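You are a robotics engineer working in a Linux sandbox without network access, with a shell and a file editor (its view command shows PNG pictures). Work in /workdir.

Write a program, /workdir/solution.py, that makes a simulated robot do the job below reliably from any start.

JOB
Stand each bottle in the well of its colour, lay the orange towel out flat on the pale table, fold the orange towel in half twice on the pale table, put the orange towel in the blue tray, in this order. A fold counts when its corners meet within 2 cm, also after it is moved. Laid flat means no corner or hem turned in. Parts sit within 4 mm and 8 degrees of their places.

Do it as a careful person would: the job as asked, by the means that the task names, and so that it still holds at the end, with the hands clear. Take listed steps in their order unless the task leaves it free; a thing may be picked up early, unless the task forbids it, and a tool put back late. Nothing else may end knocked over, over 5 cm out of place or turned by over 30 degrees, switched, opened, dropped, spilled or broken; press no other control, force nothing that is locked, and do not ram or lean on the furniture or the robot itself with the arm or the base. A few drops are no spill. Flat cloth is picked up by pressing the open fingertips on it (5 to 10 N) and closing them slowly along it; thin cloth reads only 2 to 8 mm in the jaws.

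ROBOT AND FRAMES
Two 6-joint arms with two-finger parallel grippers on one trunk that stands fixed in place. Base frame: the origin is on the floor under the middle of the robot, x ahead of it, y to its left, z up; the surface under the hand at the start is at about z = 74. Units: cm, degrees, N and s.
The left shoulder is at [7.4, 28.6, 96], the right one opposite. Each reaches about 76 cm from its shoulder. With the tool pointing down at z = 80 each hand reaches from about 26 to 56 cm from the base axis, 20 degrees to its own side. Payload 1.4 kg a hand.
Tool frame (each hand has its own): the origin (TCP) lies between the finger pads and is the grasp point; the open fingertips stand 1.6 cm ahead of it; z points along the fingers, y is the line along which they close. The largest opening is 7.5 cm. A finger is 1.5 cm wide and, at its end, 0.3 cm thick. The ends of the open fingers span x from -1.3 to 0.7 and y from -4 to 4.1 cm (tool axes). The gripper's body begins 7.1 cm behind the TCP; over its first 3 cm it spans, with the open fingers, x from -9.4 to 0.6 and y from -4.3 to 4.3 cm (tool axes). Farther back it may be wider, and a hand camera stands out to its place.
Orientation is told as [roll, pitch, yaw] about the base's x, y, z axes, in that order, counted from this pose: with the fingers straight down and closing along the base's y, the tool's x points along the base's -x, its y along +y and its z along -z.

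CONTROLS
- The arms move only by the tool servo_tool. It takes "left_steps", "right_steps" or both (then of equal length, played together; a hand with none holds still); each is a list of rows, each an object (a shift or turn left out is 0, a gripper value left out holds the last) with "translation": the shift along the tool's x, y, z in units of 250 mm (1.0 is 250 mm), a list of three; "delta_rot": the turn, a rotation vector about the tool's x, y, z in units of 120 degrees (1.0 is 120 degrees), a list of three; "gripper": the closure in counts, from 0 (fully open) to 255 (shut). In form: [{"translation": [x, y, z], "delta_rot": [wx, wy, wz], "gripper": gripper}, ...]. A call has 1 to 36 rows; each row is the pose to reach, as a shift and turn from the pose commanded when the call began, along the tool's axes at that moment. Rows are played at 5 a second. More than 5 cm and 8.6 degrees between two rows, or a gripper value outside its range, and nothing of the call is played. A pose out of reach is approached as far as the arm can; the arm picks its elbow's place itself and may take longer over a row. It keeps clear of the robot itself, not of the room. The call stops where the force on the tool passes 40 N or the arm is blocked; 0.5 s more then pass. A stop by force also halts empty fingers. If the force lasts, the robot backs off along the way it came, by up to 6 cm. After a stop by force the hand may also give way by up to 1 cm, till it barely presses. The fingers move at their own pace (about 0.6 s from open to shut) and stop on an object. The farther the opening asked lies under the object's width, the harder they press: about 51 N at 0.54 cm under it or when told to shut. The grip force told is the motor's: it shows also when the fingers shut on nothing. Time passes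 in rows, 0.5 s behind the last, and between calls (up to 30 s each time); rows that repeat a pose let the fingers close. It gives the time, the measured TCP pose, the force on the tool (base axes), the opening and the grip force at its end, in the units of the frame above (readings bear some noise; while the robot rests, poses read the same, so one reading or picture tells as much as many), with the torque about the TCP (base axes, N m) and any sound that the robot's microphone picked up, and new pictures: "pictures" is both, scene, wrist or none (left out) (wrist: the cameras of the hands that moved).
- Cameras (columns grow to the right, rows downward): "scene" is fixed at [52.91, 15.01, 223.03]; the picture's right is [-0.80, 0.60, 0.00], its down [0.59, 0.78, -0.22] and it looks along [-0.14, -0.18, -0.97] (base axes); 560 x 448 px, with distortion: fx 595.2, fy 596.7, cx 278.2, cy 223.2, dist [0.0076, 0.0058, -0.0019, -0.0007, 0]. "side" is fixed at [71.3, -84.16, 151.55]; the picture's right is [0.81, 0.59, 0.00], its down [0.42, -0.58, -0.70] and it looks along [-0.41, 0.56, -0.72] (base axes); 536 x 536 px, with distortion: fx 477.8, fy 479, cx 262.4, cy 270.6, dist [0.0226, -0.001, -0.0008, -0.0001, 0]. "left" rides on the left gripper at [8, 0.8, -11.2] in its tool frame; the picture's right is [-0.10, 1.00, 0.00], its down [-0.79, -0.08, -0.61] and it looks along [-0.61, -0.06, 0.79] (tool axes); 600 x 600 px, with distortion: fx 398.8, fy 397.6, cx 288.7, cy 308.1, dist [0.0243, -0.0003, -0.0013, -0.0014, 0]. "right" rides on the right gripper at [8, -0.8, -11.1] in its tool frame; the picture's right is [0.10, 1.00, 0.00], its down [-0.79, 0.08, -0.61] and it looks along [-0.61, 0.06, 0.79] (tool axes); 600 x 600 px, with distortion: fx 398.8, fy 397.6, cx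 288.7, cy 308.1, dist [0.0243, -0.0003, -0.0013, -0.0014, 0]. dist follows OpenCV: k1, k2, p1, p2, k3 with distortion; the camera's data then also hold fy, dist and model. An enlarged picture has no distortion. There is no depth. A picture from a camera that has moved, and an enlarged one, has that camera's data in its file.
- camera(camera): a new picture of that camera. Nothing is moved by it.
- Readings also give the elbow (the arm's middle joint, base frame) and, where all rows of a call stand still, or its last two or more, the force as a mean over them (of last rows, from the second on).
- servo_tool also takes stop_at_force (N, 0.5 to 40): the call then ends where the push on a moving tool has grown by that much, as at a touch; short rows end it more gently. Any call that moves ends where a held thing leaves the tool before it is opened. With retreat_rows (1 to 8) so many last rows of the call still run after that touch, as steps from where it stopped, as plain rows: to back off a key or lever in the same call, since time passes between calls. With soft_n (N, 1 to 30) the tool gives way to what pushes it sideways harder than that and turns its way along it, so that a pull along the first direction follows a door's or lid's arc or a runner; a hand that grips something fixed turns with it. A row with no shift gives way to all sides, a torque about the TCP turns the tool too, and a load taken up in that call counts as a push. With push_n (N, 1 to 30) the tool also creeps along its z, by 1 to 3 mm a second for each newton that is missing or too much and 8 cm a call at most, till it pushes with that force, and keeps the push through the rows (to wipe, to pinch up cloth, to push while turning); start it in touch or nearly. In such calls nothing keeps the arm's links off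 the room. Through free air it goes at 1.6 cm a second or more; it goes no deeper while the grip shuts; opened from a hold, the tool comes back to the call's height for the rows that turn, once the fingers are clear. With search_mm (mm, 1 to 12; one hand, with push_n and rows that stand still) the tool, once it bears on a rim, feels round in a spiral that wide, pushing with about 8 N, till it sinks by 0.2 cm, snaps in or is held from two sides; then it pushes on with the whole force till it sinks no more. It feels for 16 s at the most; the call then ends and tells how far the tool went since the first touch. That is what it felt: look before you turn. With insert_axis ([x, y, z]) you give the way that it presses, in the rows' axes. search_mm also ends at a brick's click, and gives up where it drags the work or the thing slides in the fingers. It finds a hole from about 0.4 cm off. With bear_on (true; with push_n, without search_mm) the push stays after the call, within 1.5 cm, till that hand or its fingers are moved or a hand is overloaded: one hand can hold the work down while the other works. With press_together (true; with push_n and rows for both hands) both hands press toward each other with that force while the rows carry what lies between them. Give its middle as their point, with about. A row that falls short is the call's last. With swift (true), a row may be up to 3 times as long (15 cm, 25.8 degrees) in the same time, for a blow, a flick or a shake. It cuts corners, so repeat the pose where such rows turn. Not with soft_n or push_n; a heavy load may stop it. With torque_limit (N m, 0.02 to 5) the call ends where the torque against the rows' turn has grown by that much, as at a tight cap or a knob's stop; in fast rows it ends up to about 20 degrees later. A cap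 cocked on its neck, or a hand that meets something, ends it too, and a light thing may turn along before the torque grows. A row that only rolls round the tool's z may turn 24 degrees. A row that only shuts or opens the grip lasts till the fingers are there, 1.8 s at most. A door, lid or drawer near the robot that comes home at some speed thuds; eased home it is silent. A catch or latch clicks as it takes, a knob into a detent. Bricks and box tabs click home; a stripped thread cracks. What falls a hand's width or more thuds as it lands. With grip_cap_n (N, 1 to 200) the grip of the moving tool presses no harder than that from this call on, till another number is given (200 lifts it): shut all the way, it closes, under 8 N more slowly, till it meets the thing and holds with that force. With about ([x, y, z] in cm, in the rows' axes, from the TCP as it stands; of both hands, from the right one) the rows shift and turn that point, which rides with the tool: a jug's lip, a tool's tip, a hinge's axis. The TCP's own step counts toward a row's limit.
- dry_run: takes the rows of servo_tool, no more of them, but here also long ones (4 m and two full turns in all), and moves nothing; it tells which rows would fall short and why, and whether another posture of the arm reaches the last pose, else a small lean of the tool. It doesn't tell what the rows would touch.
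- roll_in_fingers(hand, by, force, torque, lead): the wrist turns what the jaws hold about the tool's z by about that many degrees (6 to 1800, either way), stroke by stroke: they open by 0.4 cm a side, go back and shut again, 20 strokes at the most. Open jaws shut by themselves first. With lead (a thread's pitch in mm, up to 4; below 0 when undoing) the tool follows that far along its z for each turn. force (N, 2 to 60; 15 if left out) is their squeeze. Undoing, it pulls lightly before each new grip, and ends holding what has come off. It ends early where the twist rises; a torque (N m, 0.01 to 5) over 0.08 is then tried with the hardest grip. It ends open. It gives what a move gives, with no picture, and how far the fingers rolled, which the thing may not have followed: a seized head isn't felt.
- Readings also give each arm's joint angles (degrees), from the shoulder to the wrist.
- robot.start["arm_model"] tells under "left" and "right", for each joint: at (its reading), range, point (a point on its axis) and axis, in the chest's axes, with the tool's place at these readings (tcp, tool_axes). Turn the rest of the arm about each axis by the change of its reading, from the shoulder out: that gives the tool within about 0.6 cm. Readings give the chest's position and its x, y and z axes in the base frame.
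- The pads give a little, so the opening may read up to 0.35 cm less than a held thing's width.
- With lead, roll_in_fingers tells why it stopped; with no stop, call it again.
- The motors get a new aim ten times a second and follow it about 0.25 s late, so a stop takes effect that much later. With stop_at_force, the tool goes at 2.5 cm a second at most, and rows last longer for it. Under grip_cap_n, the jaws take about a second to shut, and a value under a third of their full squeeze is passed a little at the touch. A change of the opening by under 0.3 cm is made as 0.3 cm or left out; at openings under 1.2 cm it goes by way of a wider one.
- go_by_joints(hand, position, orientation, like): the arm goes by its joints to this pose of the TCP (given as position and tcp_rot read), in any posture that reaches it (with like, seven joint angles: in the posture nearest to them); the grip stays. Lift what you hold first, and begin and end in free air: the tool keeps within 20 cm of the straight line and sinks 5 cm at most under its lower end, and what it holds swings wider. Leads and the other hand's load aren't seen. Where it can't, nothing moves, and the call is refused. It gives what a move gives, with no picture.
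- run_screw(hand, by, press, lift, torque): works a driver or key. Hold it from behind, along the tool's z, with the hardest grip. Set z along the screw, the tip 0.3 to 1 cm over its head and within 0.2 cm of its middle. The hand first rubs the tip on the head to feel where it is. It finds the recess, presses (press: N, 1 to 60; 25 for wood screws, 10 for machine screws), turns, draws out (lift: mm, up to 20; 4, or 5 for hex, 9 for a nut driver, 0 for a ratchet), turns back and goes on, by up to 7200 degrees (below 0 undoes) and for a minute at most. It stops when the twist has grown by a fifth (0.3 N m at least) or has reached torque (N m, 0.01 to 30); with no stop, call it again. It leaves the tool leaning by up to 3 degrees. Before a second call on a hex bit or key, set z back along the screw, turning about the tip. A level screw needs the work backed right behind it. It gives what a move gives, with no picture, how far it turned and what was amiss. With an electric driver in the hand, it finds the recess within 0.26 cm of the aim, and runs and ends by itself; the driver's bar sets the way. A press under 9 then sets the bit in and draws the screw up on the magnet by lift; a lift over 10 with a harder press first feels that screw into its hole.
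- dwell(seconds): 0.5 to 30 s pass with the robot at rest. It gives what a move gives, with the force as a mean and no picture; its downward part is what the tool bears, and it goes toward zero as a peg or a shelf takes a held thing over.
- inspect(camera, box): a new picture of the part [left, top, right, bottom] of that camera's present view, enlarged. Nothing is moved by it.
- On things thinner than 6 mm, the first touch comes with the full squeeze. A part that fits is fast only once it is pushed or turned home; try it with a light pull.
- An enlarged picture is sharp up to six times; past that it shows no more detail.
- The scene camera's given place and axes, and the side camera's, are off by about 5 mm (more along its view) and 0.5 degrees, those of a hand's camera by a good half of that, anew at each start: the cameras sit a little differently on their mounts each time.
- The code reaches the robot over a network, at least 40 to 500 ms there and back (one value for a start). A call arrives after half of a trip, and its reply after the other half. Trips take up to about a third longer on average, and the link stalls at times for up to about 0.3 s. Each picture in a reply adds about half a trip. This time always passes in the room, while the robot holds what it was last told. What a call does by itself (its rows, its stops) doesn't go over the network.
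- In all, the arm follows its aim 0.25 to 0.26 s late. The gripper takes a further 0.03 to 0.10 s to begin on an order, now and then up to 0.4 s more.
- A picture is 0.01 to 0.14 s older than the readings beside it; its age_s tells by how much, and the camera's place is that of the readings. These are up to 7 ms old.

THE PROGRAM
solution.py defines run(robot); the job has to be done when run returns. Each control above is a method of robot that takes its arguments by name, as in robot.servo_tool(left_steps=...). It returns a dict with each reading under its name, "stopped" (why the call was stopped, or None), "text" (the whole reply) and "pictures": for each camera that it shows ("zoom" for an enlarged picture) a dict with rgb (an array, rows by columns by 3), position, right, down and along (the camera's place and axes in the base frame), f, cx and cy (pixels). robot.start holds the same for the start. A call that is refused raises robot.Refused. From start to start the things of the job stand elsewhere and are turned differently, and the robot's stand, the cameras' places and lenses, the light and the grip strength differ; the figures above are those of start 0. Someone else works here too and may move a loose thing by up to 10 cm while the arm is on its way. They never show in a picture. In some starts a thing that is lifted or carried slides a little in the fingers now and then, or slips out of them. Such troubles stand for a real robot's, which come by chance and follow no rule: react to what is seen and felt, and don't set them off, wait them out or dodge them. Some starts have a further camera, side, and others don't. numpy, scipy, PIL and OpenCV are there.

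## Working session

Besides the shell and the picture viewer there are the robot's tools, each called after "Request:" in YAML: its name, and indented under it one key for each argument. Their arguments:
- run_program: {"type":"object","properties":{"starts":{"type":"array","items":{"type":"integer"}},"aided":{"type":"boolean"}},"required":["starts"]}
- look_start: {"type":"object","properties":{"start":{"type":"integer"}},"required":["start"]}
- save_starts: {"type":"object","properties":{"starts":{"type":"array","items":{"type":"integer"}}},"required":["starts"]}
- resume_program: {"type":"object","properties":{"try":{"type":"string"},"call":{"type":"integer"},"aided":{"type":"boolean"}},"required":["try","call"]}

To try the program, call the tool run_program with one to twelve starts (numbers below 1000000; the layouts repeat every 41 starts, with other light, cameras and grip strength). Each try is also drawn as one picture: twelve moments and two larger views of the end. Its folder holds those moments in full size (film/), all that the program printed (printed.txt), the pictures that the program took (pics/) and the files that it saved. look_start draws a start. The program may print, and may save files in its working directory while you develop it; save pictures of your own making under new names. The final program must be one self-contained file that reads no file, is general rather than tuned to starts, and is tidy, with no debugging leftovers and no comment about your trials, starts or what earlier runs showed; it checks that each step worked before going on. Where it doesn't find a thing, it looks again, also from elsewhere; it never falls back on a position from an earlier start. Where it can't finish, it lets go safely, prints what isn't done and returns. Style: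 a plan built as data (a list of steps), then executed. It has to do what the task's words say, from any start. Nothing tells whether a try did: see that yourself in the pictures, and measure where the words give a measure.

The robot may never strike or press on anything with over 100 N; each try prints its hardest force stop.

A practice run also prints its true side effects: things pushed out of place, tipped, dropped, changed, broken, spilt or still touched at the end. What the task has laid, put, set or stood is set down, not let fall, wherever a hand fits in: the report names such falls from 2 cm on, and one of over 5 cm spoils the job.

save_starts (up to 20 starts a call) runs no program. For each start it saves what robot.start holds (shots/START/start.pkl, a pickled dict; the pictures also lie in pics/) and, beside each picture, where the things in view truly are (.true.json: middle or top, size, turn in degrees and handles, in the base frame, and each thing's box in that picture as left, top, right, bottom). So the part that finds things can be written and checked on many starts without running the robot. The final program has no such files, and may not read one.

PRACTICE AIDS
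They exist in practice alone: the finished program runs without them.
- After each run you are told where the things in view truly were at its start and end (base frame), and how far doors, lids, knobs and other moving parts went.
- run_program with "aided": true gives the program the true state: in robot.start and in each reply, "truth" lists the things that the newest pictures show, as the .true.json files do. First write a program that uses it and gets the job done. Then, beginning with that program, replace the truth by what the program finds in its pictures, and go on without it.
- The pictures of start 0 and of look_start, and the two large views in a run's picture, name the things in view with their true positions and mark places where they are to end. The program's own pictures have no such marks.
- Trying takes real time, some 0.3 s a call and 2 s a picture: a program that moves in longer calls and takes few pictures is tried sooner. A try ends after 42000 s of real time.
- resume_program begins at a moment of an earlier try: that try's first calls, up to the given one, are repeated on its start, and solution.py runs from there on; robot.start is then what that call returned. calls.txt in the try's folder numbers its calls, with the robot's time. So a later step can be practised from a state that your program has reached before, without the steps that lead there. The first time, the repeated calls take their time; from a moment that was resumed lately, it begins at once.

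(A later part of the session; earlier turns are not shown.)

```bash
cd /workdir && wc -l src/*.py && cat src/p8_towel.py
```

```text
     1 src/all.py
    77 src/dbg.py
    22 src/e1.py
    22 src/e2.py
    26 src/e3.py
    74 src/lib0.py
   105 src/old_p6.py
   516 src/p1_base.py
   193 src/p2_reach.py
   150 src/p3_calibrate.py
   289 src/p4_see.py
   332 src/p5_bottles.py
   106 src/p6_towel_see.py
   200 src/p7_cloth.py
   753 src/p8_towel.py
    83 src/p9_job.py
    13 src/res.py
    57 src/t1.py
    14 src/t10.py
    11 src/t11.py
    23 src/t12.py
    29 src/t13.py
     5 src/t14.py
     9 src/t15.py
    19 src/t16.py
     7 src/t17.py
     5 src/t18.py
     5 src/t19.py
    27 src/t2.py
    30 src/t20.py
    26 src/t21.py
    42 src/t22.py
    40 src/t23.py
    38 src/t24.py
    21 src/t25.py
    19 src/t26.py
    19 src/t27.py
    22 src/t28.py
     5 src/t29.py
    40 src/t3.py
    15 src/t30.py
    42 src/t4.py
    40 src/t5.py
    35 src/t6.py
    37 src/t7.py
    19 src/t8.py
    15 src/t9.py
     2 src/tb.py
    29 src/tcommon.py
    30 src/tfold.py
     2 src/tt.py
     7 src/tv.py
  3748 total
# ---------------------------------------------------------------- laying the towel flat

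WORK_AREA = Grid((17, -62), (70, 16), 4)
HIGH_REACH = 73.8


def survey_tray(rig, room):
    for _ in range(3):
        view = rig.look(TABLE.corners())
        with contextlib.suppress(Trouble):
            room.tray = find_tray(view, behind_arms(rig, view.table_points()))
            break
    return view


def survey_towel(rig, room, height=LAYER):
    """With the arms out of the way, find the tray and the towel's outline."""
    raise_hands(rig, room.obstacles())
    clear_view(rig, WORK_AREA.points(), room.obstacles())
    hidden = partial(behind_arms, rig)
    rough = find_towel(survey_tray(rig, room), hidden).points[::8]
    room.towel = find_towel(rig.look(np.vstack([rough + way for way in circle(3, count=8)])),
                            hidden, height)
    dbg_towel(room)  #dbg


def plan_lane(obstacles):
    """The room beside the flat towel where it fits best, and the frame of its near edge there."""
    x, y, facing = combinations((23, 25, 27), np.arange(-24, 3, 0.5), range(-16, 17, 4))
    x += abs(facing) / 5
    hems = at_height(combinations(np.linspace(-3, 48, 35), TOWEL_WIDTH * np.r_[-0.5, 0.5]).T, 0)
    points = at_height(np.c_[x, y], BOARD_Z)[:, None] + hems @ turn_by(-facing[:, None] * UP)
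    gap = np.min([box_distance(box, at_height(points, box.pose.p[2])).min(1) for box in obstacles], 0)
    best = np.argmin(np.maximum(6 - gap, 0) ** 2 + 99 * (gap < -0.4) + ((x - 23) / 2) ** 2
                     + ((y + 5) / 8) ** 2 + (facing / 8) ** 2)
    return gap[best], frame([x[best], y[best], TABLE_Z], facing[best])


def push_tray(rig, room, by):
    """Push the tray's outer wall: from within to move it aside, and from without to bring it back."""
    before, obstacles = room.tray.p, room.obstacles(but=["tray"])
    wall = -TRAY_SIZE[1] / 2 + 0.2 + 0.9 * np.sign(by)
    tips = placed(room.tray, [[0, wall + 2 * np.sign(by), 2], [0, wall - by, 2]])
    yaw, lean = combinations(bearing(room.tray.R[:, 1]) - np.r_[0, 180], range(-24, 25, 8))[..., None]
    ways = tip_pose(tips, attitude(yaw + [0, 0], lean))
    cost = (lean[:, 0] / 10) ** 2 + awkwardness(rig, "right", ways, obstacles, 7.0).max(1)
    cost += awkwardness(rig, "right", aloft(chosen(ways, np.s_[:, 0])), obstacles, 7.0)
    dbg("push tray", by, cost.min(), yaw[cost.argmin()], lean[cost.argmin()])  #dbg
    if np.isinf(cost.min()):
        raise Trouble("the tray's wall is out of reach")
    start, end = (chosen(ways, (cost.argmin(), k)) for k in (0, 1))
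    hover(rig, {"right": start}, room.obstacles(), 7.0)
    rig.go("right", start, stop_at_force=12)
    room.tray_shift += by
    rig.move({"right": [end, shifted(end, unit(start.p - end.p))]}, speed=5)
    rig.move({"right": [shifted(rig.arms["right"].aim, 4 * UP)]})
    survey_towel(rig, room)
    dbg("tray moved", (before - room.tray.p) @ room.tray.R)  #dbg
    room.tray_shift += np.clip((before - room.tray.p) @ room.tray.R[:, 1] / by - 1, -1, 0.3) * by


def spare_room(room, by=0.0):
    """The room beside the flat towel if the tray is moved aside by so much."""
    tray = slab(shifted(room.tray, -by * room.tray.R[:, 1]), TRAY_SIZE, 0.5)
    return plan_lane(room.obstacles(but=["tray"]) + [tray])[0]


def make_room(rig, room):
    """Move the tray aside as far as the towel needs, over bare table only."""
    need = next((by for by in (3, 4.5, 6, 7.5, 9) if spare_room(room, by) > 4.3), 10)
    beyond = TRAY_SIZE[1] / 2 + np.arange(3.0, need + 2)
    rows = placed(room.tray, at_height(combinations(-beyond, range(-17, 18))[::-1].T, 0))
    clear_view(rig, rows, room.obstacles())
    view = rig.look(rows)
    taken = (sample(wooden(view), view.pixel(rows)) < 0.5) & view.shows(rows, 2) & ~behind_arms(rig, rows)
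    blocked = beyond[taken.reshape(len(beyond), -1).mean(1) > 0.15] - TRAY_SIZE[1] / 2
    dbg("make room", need, taken.reshape(len(beyond), -1).mean(1))  #dbg
    by = np.min(blocked - 1.5, initial=need)
    if by < 1:
        raise Trouble("there is no bare table beside the tray")
    push_tray(rig, room, by)


def confirm_towel(rig, room, hand, point):
    """Make sure, by the camera of a hovering hand, that the towel still lies as it did at this point."""
    view, loop = rig.hand_view(hand), room.towel.points
    inward = unit(np.cross(UP, np.roll(loop, -8, 0) - np.roll(loop, 8, 0)))
    near = norm((loop - point)[:, :2]) < 9
    bare = wooden(view) & (tint(view)[..., 0] < 0.24)
    cloth = coloured(view, "orange") & (view.rgb[..., 0] > 110)
    for depth, wrong in ((2.5, bare), (-2.5, cloth)):
        probes = np.array([at_height(loop + depth * inward, z)[near] for z in (TABLE_Z, point[2])])
        seen = view.shows(probes).all(0)
        dbg("confirm", hand, depth, seen.sum(), np.sum(sample(wrong, view.pixel(probes)).min(0) > 0.5))  #dbg
        if np.sum(sample(wrong, view.pixel(probes)).min(0) > 0.5) > 0.3 * seen.sum() + 3:
            raise Trouble("the towel is not where it was")


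def take_corners(rig, room, corners, pinches, then, freedom):
    """Pinch up two corners of the towel; gives the hands' poses, and the points that they pinned."""
    cost, poses = plan_pinches(rig, pinches, room.obstacles(), freedom, then, play=3.3 * freedom)
    dbg("take corners", cost, {h: (yaw_of(p.R).round(), p.R[:, 2]) for h, p in poses.items()})  #dbg
    if np.isinf(cost):
        raise Trouble("the towel's corners are out of reach")
    hover(rig, poses, room.obstacles(), pinches["left"].opening)
    for hand, corner in zip(HANDS, corners):
        confirm_towel(rig, room, hand, at_height(corner, pinches[hand].anchor[2] + 0.8))
    pinned = pinch_cloth(rig, pinches, poses)
    dbg_hold(rig)  #dbg
    return poses, pinned


def corner_pairs(outline):
    """Pairs of a left and a right corner, the likeliest ends of a near, short edge first."""
    pairs = []
    for left, right in itertools.permutations(find_corners(outline), 2):
        line, apart = edge_between(left.point, right.point), norm(left.point - right.point)
        facing = abs(bearing(line.R[:, 0]))
        if facing < 100 and 9 < apart < 36:
            cloth = local(line, outline.points)[:, 0]
            doubt = (np.sqrt(min(left.flaw, 16)) + np.sqrt(min(right.flaw, 16))
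                     + max(facing - 30, 0) / 10 + line.p[0] / 4 + min(-cloth.min(), cloth.max()) / 3
                     + abs(apart - TOWEL_WIDTH) / (4 if apart < TOWEL_WIDTH else 2))
            pairs.append((doubt, left, right))
    return [pair[1:] for pair in sorted(pairs, key=lambda pair: pair[0])]


def open_edge(outline):
    """The left and right end of a short edge that lies open toward the robot, if there is one."""
    if area_within(outline.points) < 0.5 * TOWEL_LENGTH * TOWEL_WIDTH:
        return None
    for left, right in corner_pairs(outline):
        facing = bearing(left.point - right.point) - 90
        if (abs(norm(left.point - right.point) - TOWEL_WIDTH + 0.8) < 1.8 and abs(facing) < 45
                and all(corner.flaw < 6 and abs(wrapped(bearing(corner.inward) - facing + 45 * side)) < 20
                        for corner, side in ((left, 1), (right, -1)))):
            return left.point, right.point
    return None


def tip_pinches(outline, tip, depth):
    """Pinches at a tip of the towel, and beside it in case it lies against something."""
    for steps in (0, 10, -10, 20, -20):
        loop = np.roll(outline.points, -norm(outline.points - tip).argmin() - steps, 0)
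        inward = unit(np.cross(UP, loop[10] - loop[-10]))
        yield Pinch(loop[0] + depth * inward + 1.4 * UP, bearing(inward), 6.2, 8.0 if depth < 6.2 else 3.0)


def take_tip(rig, room, lane, hands, tips, depth=4.3):
    """Pinch up the first of these tips that is in reach; gives the hand and its yaw to the cloth."""
    for tip, hand in itertools.product(tips, hands):
        later = Pose(placed(lane, [15, 12 * HANDS[hand], 10]), lane.R @ turn("z", -18 * HANDS[hand]))
        for pinch in tip_pinches(room.towel, tip, depth + 0.5 * (room.misses % 3)):
            then = {hand: joined(later, inverted(frame(pinch.anchor, pinch.inward)))}
            # Only one way round leaves the wrist the turn that it needs to hang the towel up.
            cost, poses = plan_pinches(rig, {hand: pinch}, room.obstacles(), 12, then, [90 * HANDS[hand]])
            dbg("tip", hand, pinch.anchor, round(pinch.inward), cost)  #dbg
            if np.isfinite(cost):
                hover(rig, poses, room.obstacles(), pinch.opening)
                room.misses += 1
                pinch_cloth(rig, {hand: pinch}, poses)
                room.misses = 0
                return hand, yaw_to_cloth(pinch, poses[hand])
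    raise Trouble("no tip of the towel is in reach")


def tips_near(outline, spot, spread):
    """The outline's tips, those first that are likeliest the corner which is looked for at a spot."""
    return [corner.point for corner in sorted(find_corners(outline), key=lambda corner: (
        norm(corner.point - spot) / spread + np.sqrt(min(corner.flaw, 25))))]


# The yaw of a hand to cloth that it caught from below, and that so leaves it on its camera's side.
CAUGHT = 180
HANG_HEIGHT = 67.0


def hang(rig, room, lane, hand, yaw):
    """Let the towel hang from one hand alone, high over the lane."""
    other = opposite(hand)
    if rig.arms[other].opening < 3:
        rig.set_jaws([other], FULL_OPENING, rest=2)
    raise_hands(rig, room.obstacles(), [other])
    make_way(rig, other, room.obstacles() + [hanging_room(rig, hand)])
    over = partial(station, {hand: yaw}, Pose(lane.p * [1, 0.55, 1], lane.R), 15)
    halfway = (rig.arms[hand].tip[2] - TABLE_Z + HANG_HEIGHT) / 2
    carry(rig, [over(halfway, 0, -110, 60, 45), over(HANG_HEIGHT, 0, -180, 40, 90)], room.obstacles(), speed=18)


def hanging_room(rig, hand):
    return Box(frame(rig.arms[hand].tip - 28 * UP, 0), 16 * UP, 9.0)


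def level_poses(rig, hand, point, obstacles, places, lean, roll, dislike):
    """Nearly level poses that face a point from these places (back, down).

    dislike gives the cost of the bearing that they face.
    """
    yaw, more, twist = combinations(range(-140, 141, 10), (-20, -13, -6, 0, 6), (-30, -15, 0, 15, 30))
    R = attitude(yaw, lean + more) @ turn_by(np.outer(roll + twist, UP))
    poses = [Pose(point - back * heading(yaw) - down * UP, R) for back, down in places]
    motion = norm(inverse(hand, poses[0]) - inverse(hand, rig.arms[hand].aim))
    cost = dislike(yaw) + (more / 12) ** 2 + (twist / 25) ** 2 + (motion / 150) ** 2 + sum(
        awkwardness(rig, hand, pose, obstacles + [PLATE_BERTH, ball(shoulder(hand), 8.5)], FULL_OPENING)
        for pose in poses)
    k = cost.argmin(); dbg("level pose", hand, point, yaw[k], lean + more[k], roll + twist[k], cost[k])  #dbg
    if np.isinf(cost.min()):
        raise Trouble("the hanging towel's end is out of reach")
    return [chosen(pose, cost.argmin()) for pose in poses]


def find_lowest(rig, room, hand):
    """The lowest point of the hanging towel, as a hand's camera sees it from two sides at its level."""
    top, obstacles = rig.arms[opposite(hand)].tip, room.obstacles()
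    lowest, sights, barred = top - 49 * UP, [], []

    def tried_already(yaw):
        return sum((np.maximum(45 - abs(wrapped(yaw - bearing(way))), 0) / 12) ** 2
                   for way in barred + [ray for _, ray in sights[-1:]])

    for _ in range(6):
        pose, = level_poses(rig, hand, lowest, obstacles, [(15, -4)], 72, 0, tried_already)
        try:
            approach(rig, {hand: pose}, obstacles + [hanging_room(rig, opposite(hand))],
                     opening=FULL_OPENING, rest=1)
        except Trouble:
            dbg("BARRED", sys.exc_info()[1])  #dbg
            barred.append(pose.R[:, 2])
            continue
        sight = sight_lowest(rig.hand_view(hand))
        if not sight:
            lowest = top + 0.75 * (lowest - top)
        elif abs(sight[1][2]) > 0.22:
            lowest = lowest + 0.7 * (crossing([sight], lowest)[0] - lowest)
        else:
            sights = sights[-1:] + [sight]
            lowest, miss = crossing(sights, lowest)
            dbg("lowest", lowest - top, miss, sight[1]); dbg("     ", *_true_towel())  #dbg
            if sights[0][1] @ sight[1] < 0.95 and miss < 1.3 and norm((lowest - top)[:2]) < 16:
                return lowest
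        lowest = top + np.clip(lowest - top, [-10, -10, -55], [10, 10, -22])
    raise Trouble("the hanging towel's end cannot be made out")


def catch_lowest(rig, room, hand):
    """Take the lowest point of the hanging towel, which is always a corner.

    The hand comes with its camera up, so that its slanting fingers reach no cloth higher up.
    """
    top, obstacles = rig.arms[opposite(hand)].tip, room.obstacles()
    for attempt in range(3):
        goal = find_lowest(rig, room, hand) + (1.9 + 0.7 * attempt) * UP
        start, *way = level_poses(rig, hand, goal, obstacles, [(9, 2.5), (-0.3, 2.5), (-0.3, 0)], 80, 180,
                                  lambda yaw: heading(yaw) @ (goal - top) / 4)
        approach(rig, {hand: start}, obstacles + [hanging_room(rig, opposite(hand))])
        rig.go(hand, *way, speed=14)
        if PICS: rig.hand_view(hand)  #dbg
        rig.set_jaws([hand], 0.0)
        for _ in range(3):
            rig.call("dwell", seconds=0.8)
            if rig.arms[hand].opening < 1:
                break
        if PICS: rig.hand_view(hand); dbg("caught", hand_span(rig), rig.arms[hand].opening, *_true_towel())  #dbg
        if hand in holding(rig):
            return
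        rig.go(hand, start, opening=FULL_OPENING)
    raise Trouble(f"the {hand} hand missed the hanging towel's end")


def tip_over(rig, room, lane, yaws, high):
    """Turn the towel that hangs from the high hand end over end, with the other hand at its foot."""
    length = 0.92 * hand_span(rig)
    span = max(0.54 * length, 19)
    top, drop = HANG_HEIGHT - 5, np.sqrt(max(length ** 2 - span ** 2, 0))
< truncated lines 329-509 >
... in zip(HANDS, spots)}
    return best_pair(ways, {
        hand: (np.hypot(lean, later)[:, 0] / 30) ** 2
        + awkwardness(rig, hand, way, obstacles, 6.0).max(1)
        + awkwardness(rig, hand, aloft(chosen(way, np.s_[:, 0])), obstacles, 6.0)
        for hand, way in ways.items()})


def slide_towel(rig, room, now, twists, places, holds):
    """Press open fingers on the towel and slide it, with the first of these choices that will do."""
    obstacles = room.obstacles()
    lane = plan_lane(obstacles)[1]
    for twist, ahead, spots in itertools.product(twists, places, holds):
        goal = Pose(placed(lane, [ahead, 0, 0]), lane.R @ turn("z", twist))
        cost, ways = plan_slide(rig, obstacles, now, goal, spots)
        dbg("slide", spots, twist, cost, {h: (yaw_of(w.R)[[0, -1]], w.R[[0, -1], 2, 0]) for h, w in ways.items()})  #dbg
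        if np.isfinite(cost):
            break
    else:
        raise Trouble("the towel cannot be slid from where it lies")
    hover(rig, {hand: chosen(way, 0) for hand, way in ways.items()}, obstacles, 6.0)
    rig.travel({hand: [chosen(way, 0)] for hand, way in ways.items()}, speed=8, loaded=True)
    rig.travel({hand: [chosen(way, k) for k in (0, 0, 0, *range(len(way.p)))]
                for hand, way in ways.items()}, speed=5, push_n=2)
    rig.move({hand: [shifted(arm.aim, 2.5 * UP)] for hand, arm in rig.arms.items()})


def turn_towel(rig, room):
    """Slide the halved towel round, so that its hems lie to the right."""
    sheet = fit_sheet(room.towel)
    facing = bearing(sheet.pose.R[:, 0]) - 90 * (sheet.sides[0] < sheet.sides[1])
    slide_towel(rig, room, frame(sheet.pose.p, facing), (-92, -80), (18.5, 15.5),
                [((-7.5, aside), (7.5, -aside)) for aside in (10.5, 7.5)])
    survey_towel(rig, room, 2 * LAYER)


def plan_middle(rig, room, lane):
    """The cost, the ends of the line where the crease is to be, and the pinches and poses there."""
    corners, (ahead, height, lean) = fit_sheet(room.towel).corners, laying_back()[-1][2][-1]
    # The far hem hung free, and so lies straightest.
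    sides = corners[:2] - corners[[3, 2]]
    ends = corners[[3, 2]] + np.maximum(norm(sides) / 2, 22.6)[:, None] * unit(sides)
    line, aside = edge_between(*ends), norm(ends[0] - ends[1]) / 2 - 2
    pinches = {hand: Pinch(placed(line, [2.5, side * aside, LAYER]), bearing(line.R[:, 0]), 5.0, 0, 0)
               for hand, side in HANDS.items()}
    goal = Pose(placed(lane, [ahead, 0, height]), lane.R @ turn("y", -lean))
    cost, poses = plan_pinches(rig, pinches, room.obstacles(), 0.5,
                               dict.fromkeys(HANDS, joined(goal, inverted(line))))
    dbg("plan middle", cost, line.p, {h: (yaw_of(p.R).round(), p.R[:, 2]) for h, p in poses.items()})  #dbg
    return cost, ends, pinches, poses


def take_middle(rig, room, lane):
    """Pinch up both ends of the towel's middle line; gives the hands' yaws and that line."""
    if plan_middle(rig, room, lane)[0] > 16:
        slide_towel(rig, room, fit_sheet(room.towel).pose, [0], [16],
                    [((-back, 9.5), (-back, -9.5)) for back in (13.5, 9)])
        survey_towel(rig, room)
    cost, ends, pinches, poses = plan_middle(rig, room, lane)
    if np.isinf(cost):
        raise Trouble("the towel's middle is out of reach")
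    hover(rig, poses, room.obstacles(), pinches["left"].opening)
    for hand, point in zip(HANDS, ends):
        confirm_towel(rig, room, hand, point + 1.4 * UP)
        descend(rig, hand, shifted(poses[hand], UP), 0.15)
    pinned = pinch_cloth(rig, pinches, {hand: shifted(arm.aim, -UP) for hand, arm in rig.arms.items()}, True)
    dbg("pinned", {h: local(edge_between(*ends), p) for h, p in pinned.items()}, [a.opening for a in rig.arms.values()]); dbg_hold(rig, True)  #dbg
    return {hand: yaw_to_cloth(pinches[hand], poses[hand]) for hand in HANDS}, edge_between(*ends)


def halve_towel(rig, room):
    """Lift the towel by its middle till the halves hang together, and draw them back to the robot."""
    obstacles = room.obstacles()
    lane = plan_lane(obstacles)[1]
    yaws, line = take_middle(rig, room, lane)
    over, span, room.laid = partial(station, yaws), hand_span(rig) + 0.4, "folded"
    stations = [over(line, 0, 12, span, 0, 25), over(line, 0, 23.5, span, 0, 25, 20)]
    for speed, rest, places in laying_back():
        stations += [over(lane, ahead, height, span, 0, 30, lean) for ahead, height, lean in places]
        carry(rig, stations, obstacles, 9, speed=speed, rest=rest)
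        dbg_side(rig, 18)  #dbg
        stations = []
    let_go(rig, dict.fromkeys(HANDS, -lane.R[:, 0]), obstacles)
    survey_towel(rig, room, 2 * LAYER)


def take_layers(rig, room, corners):
    """Pinch up both layers at the halved towel's near corners; gives the poses and the pinned points."""
    near, pinches, then = edge_between(*corners[:2]), {}, {}
    for hand, corner, inset, pitch in zip(HANDS, corners, (-2.8, 2.5), (20, 0)):
        anchor = corner + near.R @ [4.6, inset, 2 * LAYER]
        pinches[hand] = Pinch(anchor, bearing(near.R[:, 0]), 6.7, 6.5)
        end = Pose(anchor + near.R @ [20.5, 0, 2], near.R @ turn("y", -pitch))
        then[hand] = joined(end, inverted(Pose(anchor, near.R)))
    poses, pinned = take_corners(rig, room, corners, pinches, then, 1.5)
    dbg("layers", [a.opening for a in rig.arms.values()], [(pinned[h] - c) @ near.R for h, c in zip(HANDS, corners)])  #dbg
    if min(arm.opening for arm in rig.arms.values()) < 0.42:
        raise Trouble("a layer of the towel was left behind")
    return poses, pinned


def quarter_towel(rig, room):
    """Lay the halved towel's near edge on its far one.

    The hands turn about the line between them only, or the edge would go slack and ruck up.
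    """
    sheet, obstacles = fit_sheet(room.towel), room.obstacles()
    near, width = edge_between(*sheet.corners[:2]), max(sheet.sides[0], sheet.sides[2] - 0.5)
    poses, pinned = take_layers(rig, room, sheet.corners)
    held, span = edge_between(*pinned.values()), norm(pinned["left"] - pinned["right"]) + 0.3

    def arc(line, *places):
        return [({hand: Pose(placed(line, [ahead, side * span / 2, height]), line.R @ held.R.T @ poses[hand].R)
                  for hand, side in HANDS.items()}, 5) for ahead, height in places]

    carry(rig, arc(held, (2, 6), (6, 8.5)), obstacles, 0.03, speed=12)
    view = rig.look(placed(near, rectangle(30, 34) + [24, 0, 0]))
    far = find_far_edge(find_towel(view, partial(behind_arms, rig), 2 * LAYER), near, sheet.sides[2] + 0.3)
    dbg("far edge", local(edge_between(*sheet.corners[[3, 2]]), far.p), bearing(far.R[:, 0]) - bearing(sheet.corners[3] - sheet.corners[2]) + 90)  #dbg
    dbg_side(rig, 18)  #dbg
    end = edge_between(*(
        placed(far, (pinned[hand] - corner) @ near.R * [-1, 1, 0] + [-short, side * width / 2 - 0.35, 0])
        for (hand, side), corner, short in zip(HANDS.items(), sheet.corners, (0.3, 0.6))))
    carry(rig, arc(end, (-10, 10.5), (-5, 8.5), (-2, 4.5)), obstacles, 0.03, speed=10)
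    carry(rig, arc(end, (0, 0.8 + 4 * LAYER)), obstacles, 0.03, speed=5)
    dbg_hold(rig, True)  #dbg
    let_go(rig, dict.fromkeys(HANDS, far.R[:, 0]), obstacles, (2.2, 3.3))
    room.packet_facing = 0.0
    survey_towel(rig, room, 4 * LAYER)


def has_size(room, across, ahead, ragged=2.4):
    """Whether the towel is a neat rectangle whose sides are within these bounds."""
    sheet = fit_sheet(room.towel)
    least, most = np.transpose(2 * [across, ahead])
    return sheet.ragged < ragged and np.all((least < sheet.sides) & (sheet.sides < most))


def is_turned(room):
    return has_size(room, HALF_LENGTH, WHOLE_WIDTH)


def is_halved(room):
    return has_size(room, WHOLE_WIDTH, HALF_LENGTH) or is_turned(room)


def is_quartered(room, ragged=2.4):
    return has_size(room, HALF_LENGTH, HALF_WIDTH, ragged) or has_size(room, HALF_WIDTH, HALF_LENGTH, ragged)


def is_stowed(room):
    inside = np.all(abs(local(room.tray, room.towel.points))[:, :2] < TRAY_SIZE[:2] / 2)
    return inside and is_quartered(room, 4)


def tray_walls(tray):
    length, width, height = TRAY_SIZE
    return [slab(shifted(tray, tray.R @ [x * length / 2, y * width / 2, 0]),
                 np.array([abs(y) * length, abs(x) * width, height]) + 0.2)
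            for x, y in ((1, 0), (-1, 0), (0, 1), (0, -1))]


def sloping(hand, yaw, line, place, tilt):
    """A station for a hand whose fingers, one above the other, lean along a line by tilt."""
    return {hand: Pose(placed(line, place), line.R @ attitude(yaw, 0, -np.sign(yaw) * tilt))}, 8


def take_spine(rig, room, spine):
    """Nip the folded towel's second crease like a book's spine; gives the tool's axes in its frame.

    A deeper bite would take in more of the upper half than of the lower, and drag it askew.
    The left hand leans away from the hems, to leave room there for the right one.
    """
    hand, obstacles, widths = "left", room.obstacles(), np.r_[np.arange(6.5, 1.2, -0.5), 0]
    pinch = Pinch(placed(spine, [2.0, -1.5, 5.8]), bearing(spine.R[:, 0]), widths[0], 56.0)
    cost, poses = plan_pinches(rig, {hand: pinch}, obstacles, 4, None, [-90], (24, 30, 36))
    dbg("spine", cost, yaw_of(poses[hand].R), poses[hand].R[:, 2])  #dbg
    if np.isinf(cost):
        raise Trouble("the folded towel is out of reach")
    hover(rig, poses, obstacles, pinch.opening)
    confirm_towel(rig, room, hand, spine.p + 3.5 * UP)
    descend(rig, hand, poses[hand], 0.2)
    aim = rig.arms[hand].aim
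    rig.move({hand: [closed_to(pinch, aim, max(width, 1)) for width in widths]}, opening=widths)
    check_hold(rig, [hand])
    dbg_hold(rig)  #dbg
    return spine.R.T @ aim.R


def to_upper_finger(R):
    return R[..., 1] * np.sign(R[..., 2:, 1])


def plan_scoop(rig, obstacles, hems):
    """The cost, the yaw and the right hand's way from beyond the spine, along under the hems."""
    yaw, tilt = combinations([-90], (60, 64, 68, 72))
    R = hems.R @ attitude(yaw, 0, -np.sign(yaw) * tilt)
    way = [tip_pose(placed(hems, [*place, 0.7]) + FULL_OPENING / 2 * to_upper_finger(R), R)
           for place in ((0.5, 8.5), (3.5, 6), (3.5, 0))]
    cost = ((tilt - 75) / 6) ** 2 + sum(
        awkwardness(rig, "right", poses, obstacles + [PLATE_BERTH], FULL_OPENING)
        for poses in (aloft(way[0]), *way))
    return cost.min(), yaw[cost.argmin()], [chosen(poses, cost.argmin()) for poses in way]


def take_hems(rig, room):
    """Clamp all layers of the folded towel flat at its hems; gives the yaw and the hems' frame.

    The left hand turns the towel by its spine and lifts that, so that a finger can get underneath.
    """
    sheet, obstacles = fit_sheet(room.towel), room.obstacles()
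    edges = [edge_between(sheet.corners[k - 1], sheet.corners[k]) for k in range(4)]
    k = np.argmax([edge.R[:, 0] @ heading(room.packet_facing) for edge in edges])
    nip = take_spine(rig, room, edges[k])

    def turned(edge, twist):
        centre = sheet.pose.p + min(abs(twist) / 10, 3) * edges[k].R[:, 1]
        return Pose(centre + turn("z", twist) @ (edge.p - sheet.pose.p), turn("z", twist) @ edge.R)

    def lifting(twist, height):
        spine = turned(edges[k], twist)
        return {"left": joined(spine, Pose(np.r_[1.4 + height ** 2 / 45, -1.5, height], turn("y", 36) @ nip))}, 7

    cost, yaw, way, twist = min(
        ((*plan_scoop(rig, obstacles, turned(edges[k - 3], twist)),
          twist) for twist in np.arange(-10, -61, -10) - bearing(edges[k].R[:, 0])),
        key=lambda plan: plan[0] + abs(plan[3]) / 100)
    dbg("scoop", cost, yaw, twist, way[0].R[:, 2])  #dbg
    if np.isinf(cost):
        raise Trouble("the folded towel's hems are out of reach")
    room.packet_facing += twist
    carry(rig, [lifting(share * twist, 2.6) for share in (0, 0.33, 0.67, 1)] + [lifting(twist, 6.5)],
          obstacles, speed=5)
    hover(rig, {"right": way[0]}, obstacles, FULL_OPENING)
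    descend(rig, "right", way[0], 0.25)
    if PICS: rig.hand_view("right")  #dbg
    beneath, under = (shifted(rig.arms["right"].aim, pose.p - way[0].p) for pose in way[1:])
    if PICS: rig.go("right", beneath, speed=6); rig.hand_view("right")  #dbg
    rig.go("right", beneath, under, speed=5)
    if PICS: rig.hand_view("right")  #dbg
    carry(rig, [lifting(twist, 3.5)], obstacles, speed=6)
    widths = np.r_[np.arange(7.0, 1.2, -0.6), 0]
    rig.move({"right": [shifted(under, (max(width, 1.6) - FULL_OPENING) / 2 * to_upper_finger(under.R))
                        for width in widths]}, opening=widths)
    dbg_hold(rig, True)  #dbg
    rig.set_jaws(["left"], [1.5, 2.5, 3.5, 4.5])
    raise_hands(rig, obstacles, ["left"])
    make_way(rig, "left", obstacles)
    check_hold(rig, ["right"])
    return yaw, turned(edges[k - 3], twist)


def plan_lay(rig, obstacles, tray, yaw):
    """How far along the tray the right hand can begin to lay the towel, and how far it can lean at the end."""
    def cost(ahead, height, tilt):
        ahead, tilt = np.broadcast_arrays(ahead, tilt)
        return awkwardness(rig, "right", tip_pose(
            tray.p + np.outer(ahead, tray.R[:, 0]) + height * UP,
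            tray.R @ attitude(yaw, 0, -np.sign(yaw) * tilt)), obstacles + [PLATE_BERTH], 3.6)

    ahead, tilt = np.arange(17.5, 3, -2), np.arange(10, 61, 5)
    first = np.argmin(cost(ahead, 24, 60) + cost(ahead, 18, 60) - ahead)
    last = np.argmin(cost(-7.3, 2.4, tilt) + cost(-11, 5.4, tilt - 15) - tilt)
    dbg("lay", ahead[first], tilt[last])  #dbg
    return ahead[first], tilt[last]


def put_in_tray(rig, room):
    """Carry the folded towel by its hems, and lay it along the tray toward the robot.

    Its hanging end is drawn in over the far rim, which keeps its halves together.
    """
    yaw, hems = take_hems(rig, room)

    def along(line, *places):
        return [sloping("right", yaw, line, [ahead, 0, height], tilt) for ahead, height, tilt in places]

    carry(rig, along(hems, (5, 8, 62), (9, 16, 58), (12, 24, 58)), room.obstacles(), speed=10)
    dbg_hold(rig, True)  #dbg
    for _ in range(3):
        tray, obstacles = room.tray, room.obstacles(but=["tray"]) + tray_walls(room.tray)
        first, tilt = plan_lay(rig, obstacles, tray, yaw)
        carry(rig, along(tray, (first, 24, 60)), obstacles, speed=10)
        survey_tray(rig, room)
        if norm(room.tray.p - tray.p) < 2:
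            break
    dbg_side(rig, 18)  #dbg
    carry(rig, along(room.tray, (first, 18, 60), (0.7 * first, 14.5, 60)), obstacles, speed=5)
    dbg_side(rig, 18)  #dbg
    carry(rig, along(room.tray, (0.3 * first, 10, 55), (-2, 5.5, min(tilt + 15, 55)), (-7.3, 2.2, tilt)),
          obstacles, speed=6)
    dbg_hold(rig, True)  #dbg
    aim = rig.arms["right"].aim
    rig.move({"right": [shifted(aim, tilt / 55 * to_upper_finger(aim.R))]}, speed=3, opening=[2, 3, 3.8],
             loaded=True)
    rig.move({"right": [tip_pose(*along(room.tray, (-11, 5.4, tilt - 15))[0][0]["right"])]}, speed=8)
    survey_towel(rig, room, 4 * LAYER)
```

```bash
cd /workdir && cat src/p9_job.py && cat src/dbg.py && ls src dev && cat src/tv.py 2>/dev/null || cat dev/tv.py
```

```text
# ---------------------------------------------------------------- the job

# act makes one attempt and looks at its outcome, done judges that outcome, recover makes ready for
# another attempt after a mishap, and needs is the step whose outcome this one builds on.
Step = namedtuple("Step", "name act done recover attempts needs")


def recover_bottles(rig, room):
    if not holds_bottle(rig, room):
        room.held = None
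        rig.set_jaws(HANDS, 3.9, grip_cap_n=200)
    survey_bench(rig, room)
    if room.held:
        park_bottle(rig, room)


def recover_towel(rig, room):
    """Lay down whatever cloth the hands still hold, and look at it afresh."""
    hands = holding(rig)
    if hands:
        lane, arms = plan_lane(room.obstacles())[1], rig.arms
        tips = np.array([arms[hand].tip for hand in hands])
        for hand in set(HANDS) - set(hands):
            rig.set_jaws([hand], 5.0)
            raise_hands(rig, room.obstacles(), [hand])
        drop = tips[:, 2].max() - TABLE_Z - 3.5
        with contextlib.suppress(Trouble):
            if drop > 20 and len(hands) == 1:
                make_way(rig, opposite(hands[0]), room.obstacles())
            way = placed(lane, [30, 0, 0]) - tips.mean(0) if drop > 20 else 0
            carry(rig, [({hand: Pose(at_height(tip + way * along, tip[2] - drop * down), arms[hand].aim.R)
                          for hand, tip in zip(hands, tips)}, 40) for along, down in ((0.7, 0.3), (1, 1))],
                  room.obstacles(but=["tray"]), speed=12)
    rig.set_jaws(HANDS, 5.0)
    survey_towel(rig, room)


def build_plan():
    """The steps of the job, in their order."""
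    ready = Step("calibrate the arms and the cameras", calibrate, lambda room: room.calibrated,
                 lambda rig, room: raise_hands(rig, []), 3, None)
    bench = Step("find the bottles' holder", survey_bench, lambda room: room.holder,
                 recover_bottles, 3, ready)
    bottles = Step("stand each bottle in its well", seat_next_bottle, all_seated,
                   recover_bottles, 30, bench)
    found = Step("find the towel and the tray", survey_towel, lambda room: room.towel and room.tray,
                 recover_towel, 3, bottles)
    roomy = Step("make room for the towel", make_room, lambda room: room.tray and spare_room(room) > 3.6,
                 recover_towel, 2, found)
    flat = Step("lay the towel out flat", flatten_towel, lies_flat, recover_towel, 30, found)
    halved = Step("fold the towel in half", halve_towel, is_halved, recover_towel, 8, flat)
    turned = Step("turn the halved towel", turn_towel, is_turned, recover_towel, 10, halved)
    quartered = Step("fold the towel in half again", quarter_towel, is_quartered, recover_towel, 8, turned)
    stowed = Step("put the towel in the tray", put_in_tray, is_stowed, recover_towel, 8, quartered)
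    tidy = Step("put the tray back", lambda rig, room: push_tray(rig, room, -room.tray_shift),
                lambda room: abs(room.tray_shift) < 2, recover_towel, 3, None)
    return [ready, bench, bottles, found, roomy, flat, halved, turned, quartered, stowed, tidy]


def carry_out(rig, room, step):
    """Attempt a step until it is done, making good the steps that it builds on if need be."""
    while not step.done(room):
        if room.tries[step.name] >= step.attempts or step.needs and not carry_out(rig, room, step.needs):
            return False
        room.tries[step.name] += 1
        dbg("STEP", step.name, room.tries[step.name]); dbg_cap(60 if "flat" in step.name else 200)  #dbg
        for action in (step.act, step.recover, step.recover, step.recover):
            try:
                action(rig, room)
                break
            except Trouble as trouble:
                print(f"{step.name}: {trouble}")
                dbg("TROUBLE", trouble)  #dbg
    return True


def run(robot):
    rig, room, undone = Rig(robot), Room(), []
    for step in build_plan():
        if step.needs in undone or not carry_out(rig, room, step):
            undone.append(step)
    print("Not done: " + "; ".join(step.name for step in undone) if undone else "The job is done.")


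# ---- development only
import pickle, traceback, sys, time
np.set_printoptions(precision=2, suppress=True, linewidth=220)
_LOG = open('log.txt', 'w', buffering=1)
_S = dict(n=0, t=0, truth={}, views=0, last=None)
def _f(x): return round(float(x), 2) if isinstance(x, (float, np.floating)) else x
def dbg(*a): print('[%d %.0fs]' % (_S['n'], _S['t']), *map(_f, a), file=_LOG)
def dbg_move(rig, hand, goal, reply, options):
    arm = rig.arms[hand]
    dbg('   mv', hand[0], 'tip', arm.tip, 'err', arm.read.p - goal.p, norm(turn_vector(goal.R.T @ arm.read.R)), 'F', arm.force, 'w', arm.opening, options or '', reply['stopped'] or '',
        [l for l in reply['text'].split('\n') if not l.startswith(('left_', 'right_', 'chest', 'time', 'left joints', 'right joints', 'stopped in'))] or '')
def dbg_view(rig, view, name):
    _S['views'] += 1
    view.id = _S['n']
    with open('views.pkl', 'ab') as f:
        pickle.dump(dict(n=_S['n'], name=name, jpg=cv2.imencode('.jpg', view.rgb, [1, 97, cv2.IMWRITE_JPEG_SAMPLING_FACTOR, cv2.IMWRITE_JPEG_SAMPLING_FACTOR_444])[1], K=view.K, pose=tuple(view.pose), balance=view.balance, truth=dict(_S['truth']),
                         tools={h: tuple(a.pose) for h, a in rig.arms.items()}, openings={h: a.opening for h, a in rig.arms.items()}), f)
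def dbg_img(name, rgb): cv2.imwrite('d%03d_%s.jpg' % (_S['n'], name), np.ascontiguousarray(rgb[..., ::-1]))
def truth(name): return _S['truth'].get(name)
def _take_truth(reply):
    for t in reply.get('truth') or []: _S['truth'][t['name']] = t
_call = Rig.call
def _logged(self, control, **k):
    _S['n'] += 1
    reply = _call(self, control, **k)
    _S['t'] = reply.get('time', _S['t']); _S['last'] = reply
    _take_truth(reply)
    return reply
Rig.call = _logged
def save_cal(rig):
    pickle.dump(dict(errors={h: a.errors for h, a in rig.arms.items()}, scene=tuple(rig.scene.pose), balance=rig.balance), open('cal.pkl', 'wb'))
def dbg_bottle(view, mask, pose, room):
    im = view.rgb.copy(); im[morph(mask, cv2.MORPH_GRADIENT, 1) & mask] = (0, 255, 255)
    cv2.polylines(im, [cv2.convexHull(np.round(view.pixel(placed(pose, BOTTLE))).astype(np.int32))], True, (255, 0, 255), 1)
    for w in WELLS: cv2.polylines(im, [np.round(np.clip(view.pixel(placed(room.holder.pose, w + circle(2.125))), -9000, 9000)).astype(np.int32)], True, (0, 0, 0), 1)
    dbg_img('b', im)

def _true_towel():
    t = truth('orange towel')
    if not t: return ''
    c = np.array(t['own_corners'])
    return ('TRUE', c.ravel(), 'top', t['top_z'], 'open', t['lies_open'], 'gaps03,12,01,23', np.array([norm((c[a] - c[b])[:2]) for a, b in ((0, 3), (1, 2), (0, 1), (2, 3))]))
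def dbg_towel(room):
    s = fit_sheet(room.towel)
    dbg('TOWEL area', area_within(room.towel.points), 'at', s.pose.p[:2], bearing(s.pose.R[:, 0]), 'sides', s.sides, 'ragged', s.ragged, 'flaws', [round(c.flaw, 1).item() for c in find_corners(room.towel)])
    dbg('     ', *_true_towel())
PICS = False
def dbg_side(rig, r=24):
    if not PICS or _S.get('side') is False: return
    try:
        if 'side' not in _S: _S['side'] = rig.call('camera', camera='side')['pictures']['side']
        p = np.mean([rig.arms[h].tip for h in holding(rig) or HANDS], axis=0); p[2] = (p[2] + 74) / 2
        v = View.of(_S['side']); px = v.pixel(p + circle(r)); c = px.mean(0); s = max(np.ptp(px, axis=0).max() / 2, 45)
        c = np.clip(c, s, np.array(v.rgb.shape[1::-1]) - s)
        dbg_img('side', rig.call('inspect', camera='side', box=[int(c[0] - s), int(c[1] - s), int(c[0] + s), int(c[1] + s)])['pictures']['zoom']['rgb'])
        dbg('     ', *_true_towel())
    except Trouble: _S['side'] = False
def dbg_hold(rig, side=False):
    if not PICS: return
    for h in holding(rig): rig.hand_view(h)
    if side: dbg_side(rig, 18)
    else: dbg('     ', *_true_towel())
CAP = 900
class Capped(Exception): pass
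def dbg_cap(more=0):
    if _S['t'] > CAP + more: raise Capped
_run, _calibrate = run, calibrate
def calibrate(rig, room): _calibrate(rig, room); save_cal(rig)
def run(robot):
    _take_truth(robot.start)
    try: _run(robot)
    except Capped: print('capped')
def dbg_lowest(view, mask, ray):
    im = view.rgb.copy(); im[morph(mask, cv2.MORPH_GRADIENT, 1) & mask] = (0, 255, 255)
    cv2.circle(im, tuple(int(v) for v in view.pixel(view.pose.p + 20 * ray)), 9, (255, 0, 255), 2)
    dbg_img('low', im[::-1, ::-1])
dev:
a.py
b1.py
build.py
c1.py
c2.py
c3.py
cal.pkl
col.py
common.py
dry.py
dry2.py
dry3.py
dry4.py
dry5.py
ed.py
f1.py
f2.py
f3.py
f4.py
f5.py
f7.py
f8.py
fake.py
g.py
g2.py
g3.py
g4.py
h1.py
h2.py
h3.py
h4.py
h5.py
h6.py
k.sh
kin.py
l.sh
last.sh
lg.sh
m.py
mkres.py
mv.py
s.py
s1.py
s2.py
sn.sh
sol.py
solution_063.py
v.py
w.sh
w1.py
x1.py
x2.py
x3.py
x4.py
x5.py
x6.py
x7.py
y1.py
z1.py
z2.py
z3.py

src:
all.py
dbg.py
e1.py
e2.py
e3.py
lib0.py
old_p6.py
p1_base.py
p2_reach.py
p3_calibrate.py
p4_see.py
p5_bottles.py
p6_towel_see.py
p7_cloth.py
p8_towel.py
p9_job.py
res.py
t1.py
t10.py
t11.py
t12.py
t13.py
t14.py
t15.py
t16.py
t17.py
t18.py
t19.py
t2.py
t20.py
t21.py
t22.py
t23.py
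t24.py
t25.py
t26.py
t27.py
t28.py
t29.py
t3.py
t30.py
t4.py
t5.py
t6.py
t7.py
t8.py
t9.py
tb.py
tcommon.py
tfold.py
tt.py
tv.py
PICS=True;CAP=230
def all_seated(room): return True
_run2=run
def run(robot):
    global LEAN
    k=int(abs(robot.start['left_position'][0])*100+.5)%3;LEAN=((80,70),(70,70),(85,80))[k];dbg('VARIANT',LEAN)
    _run2(robot)
```

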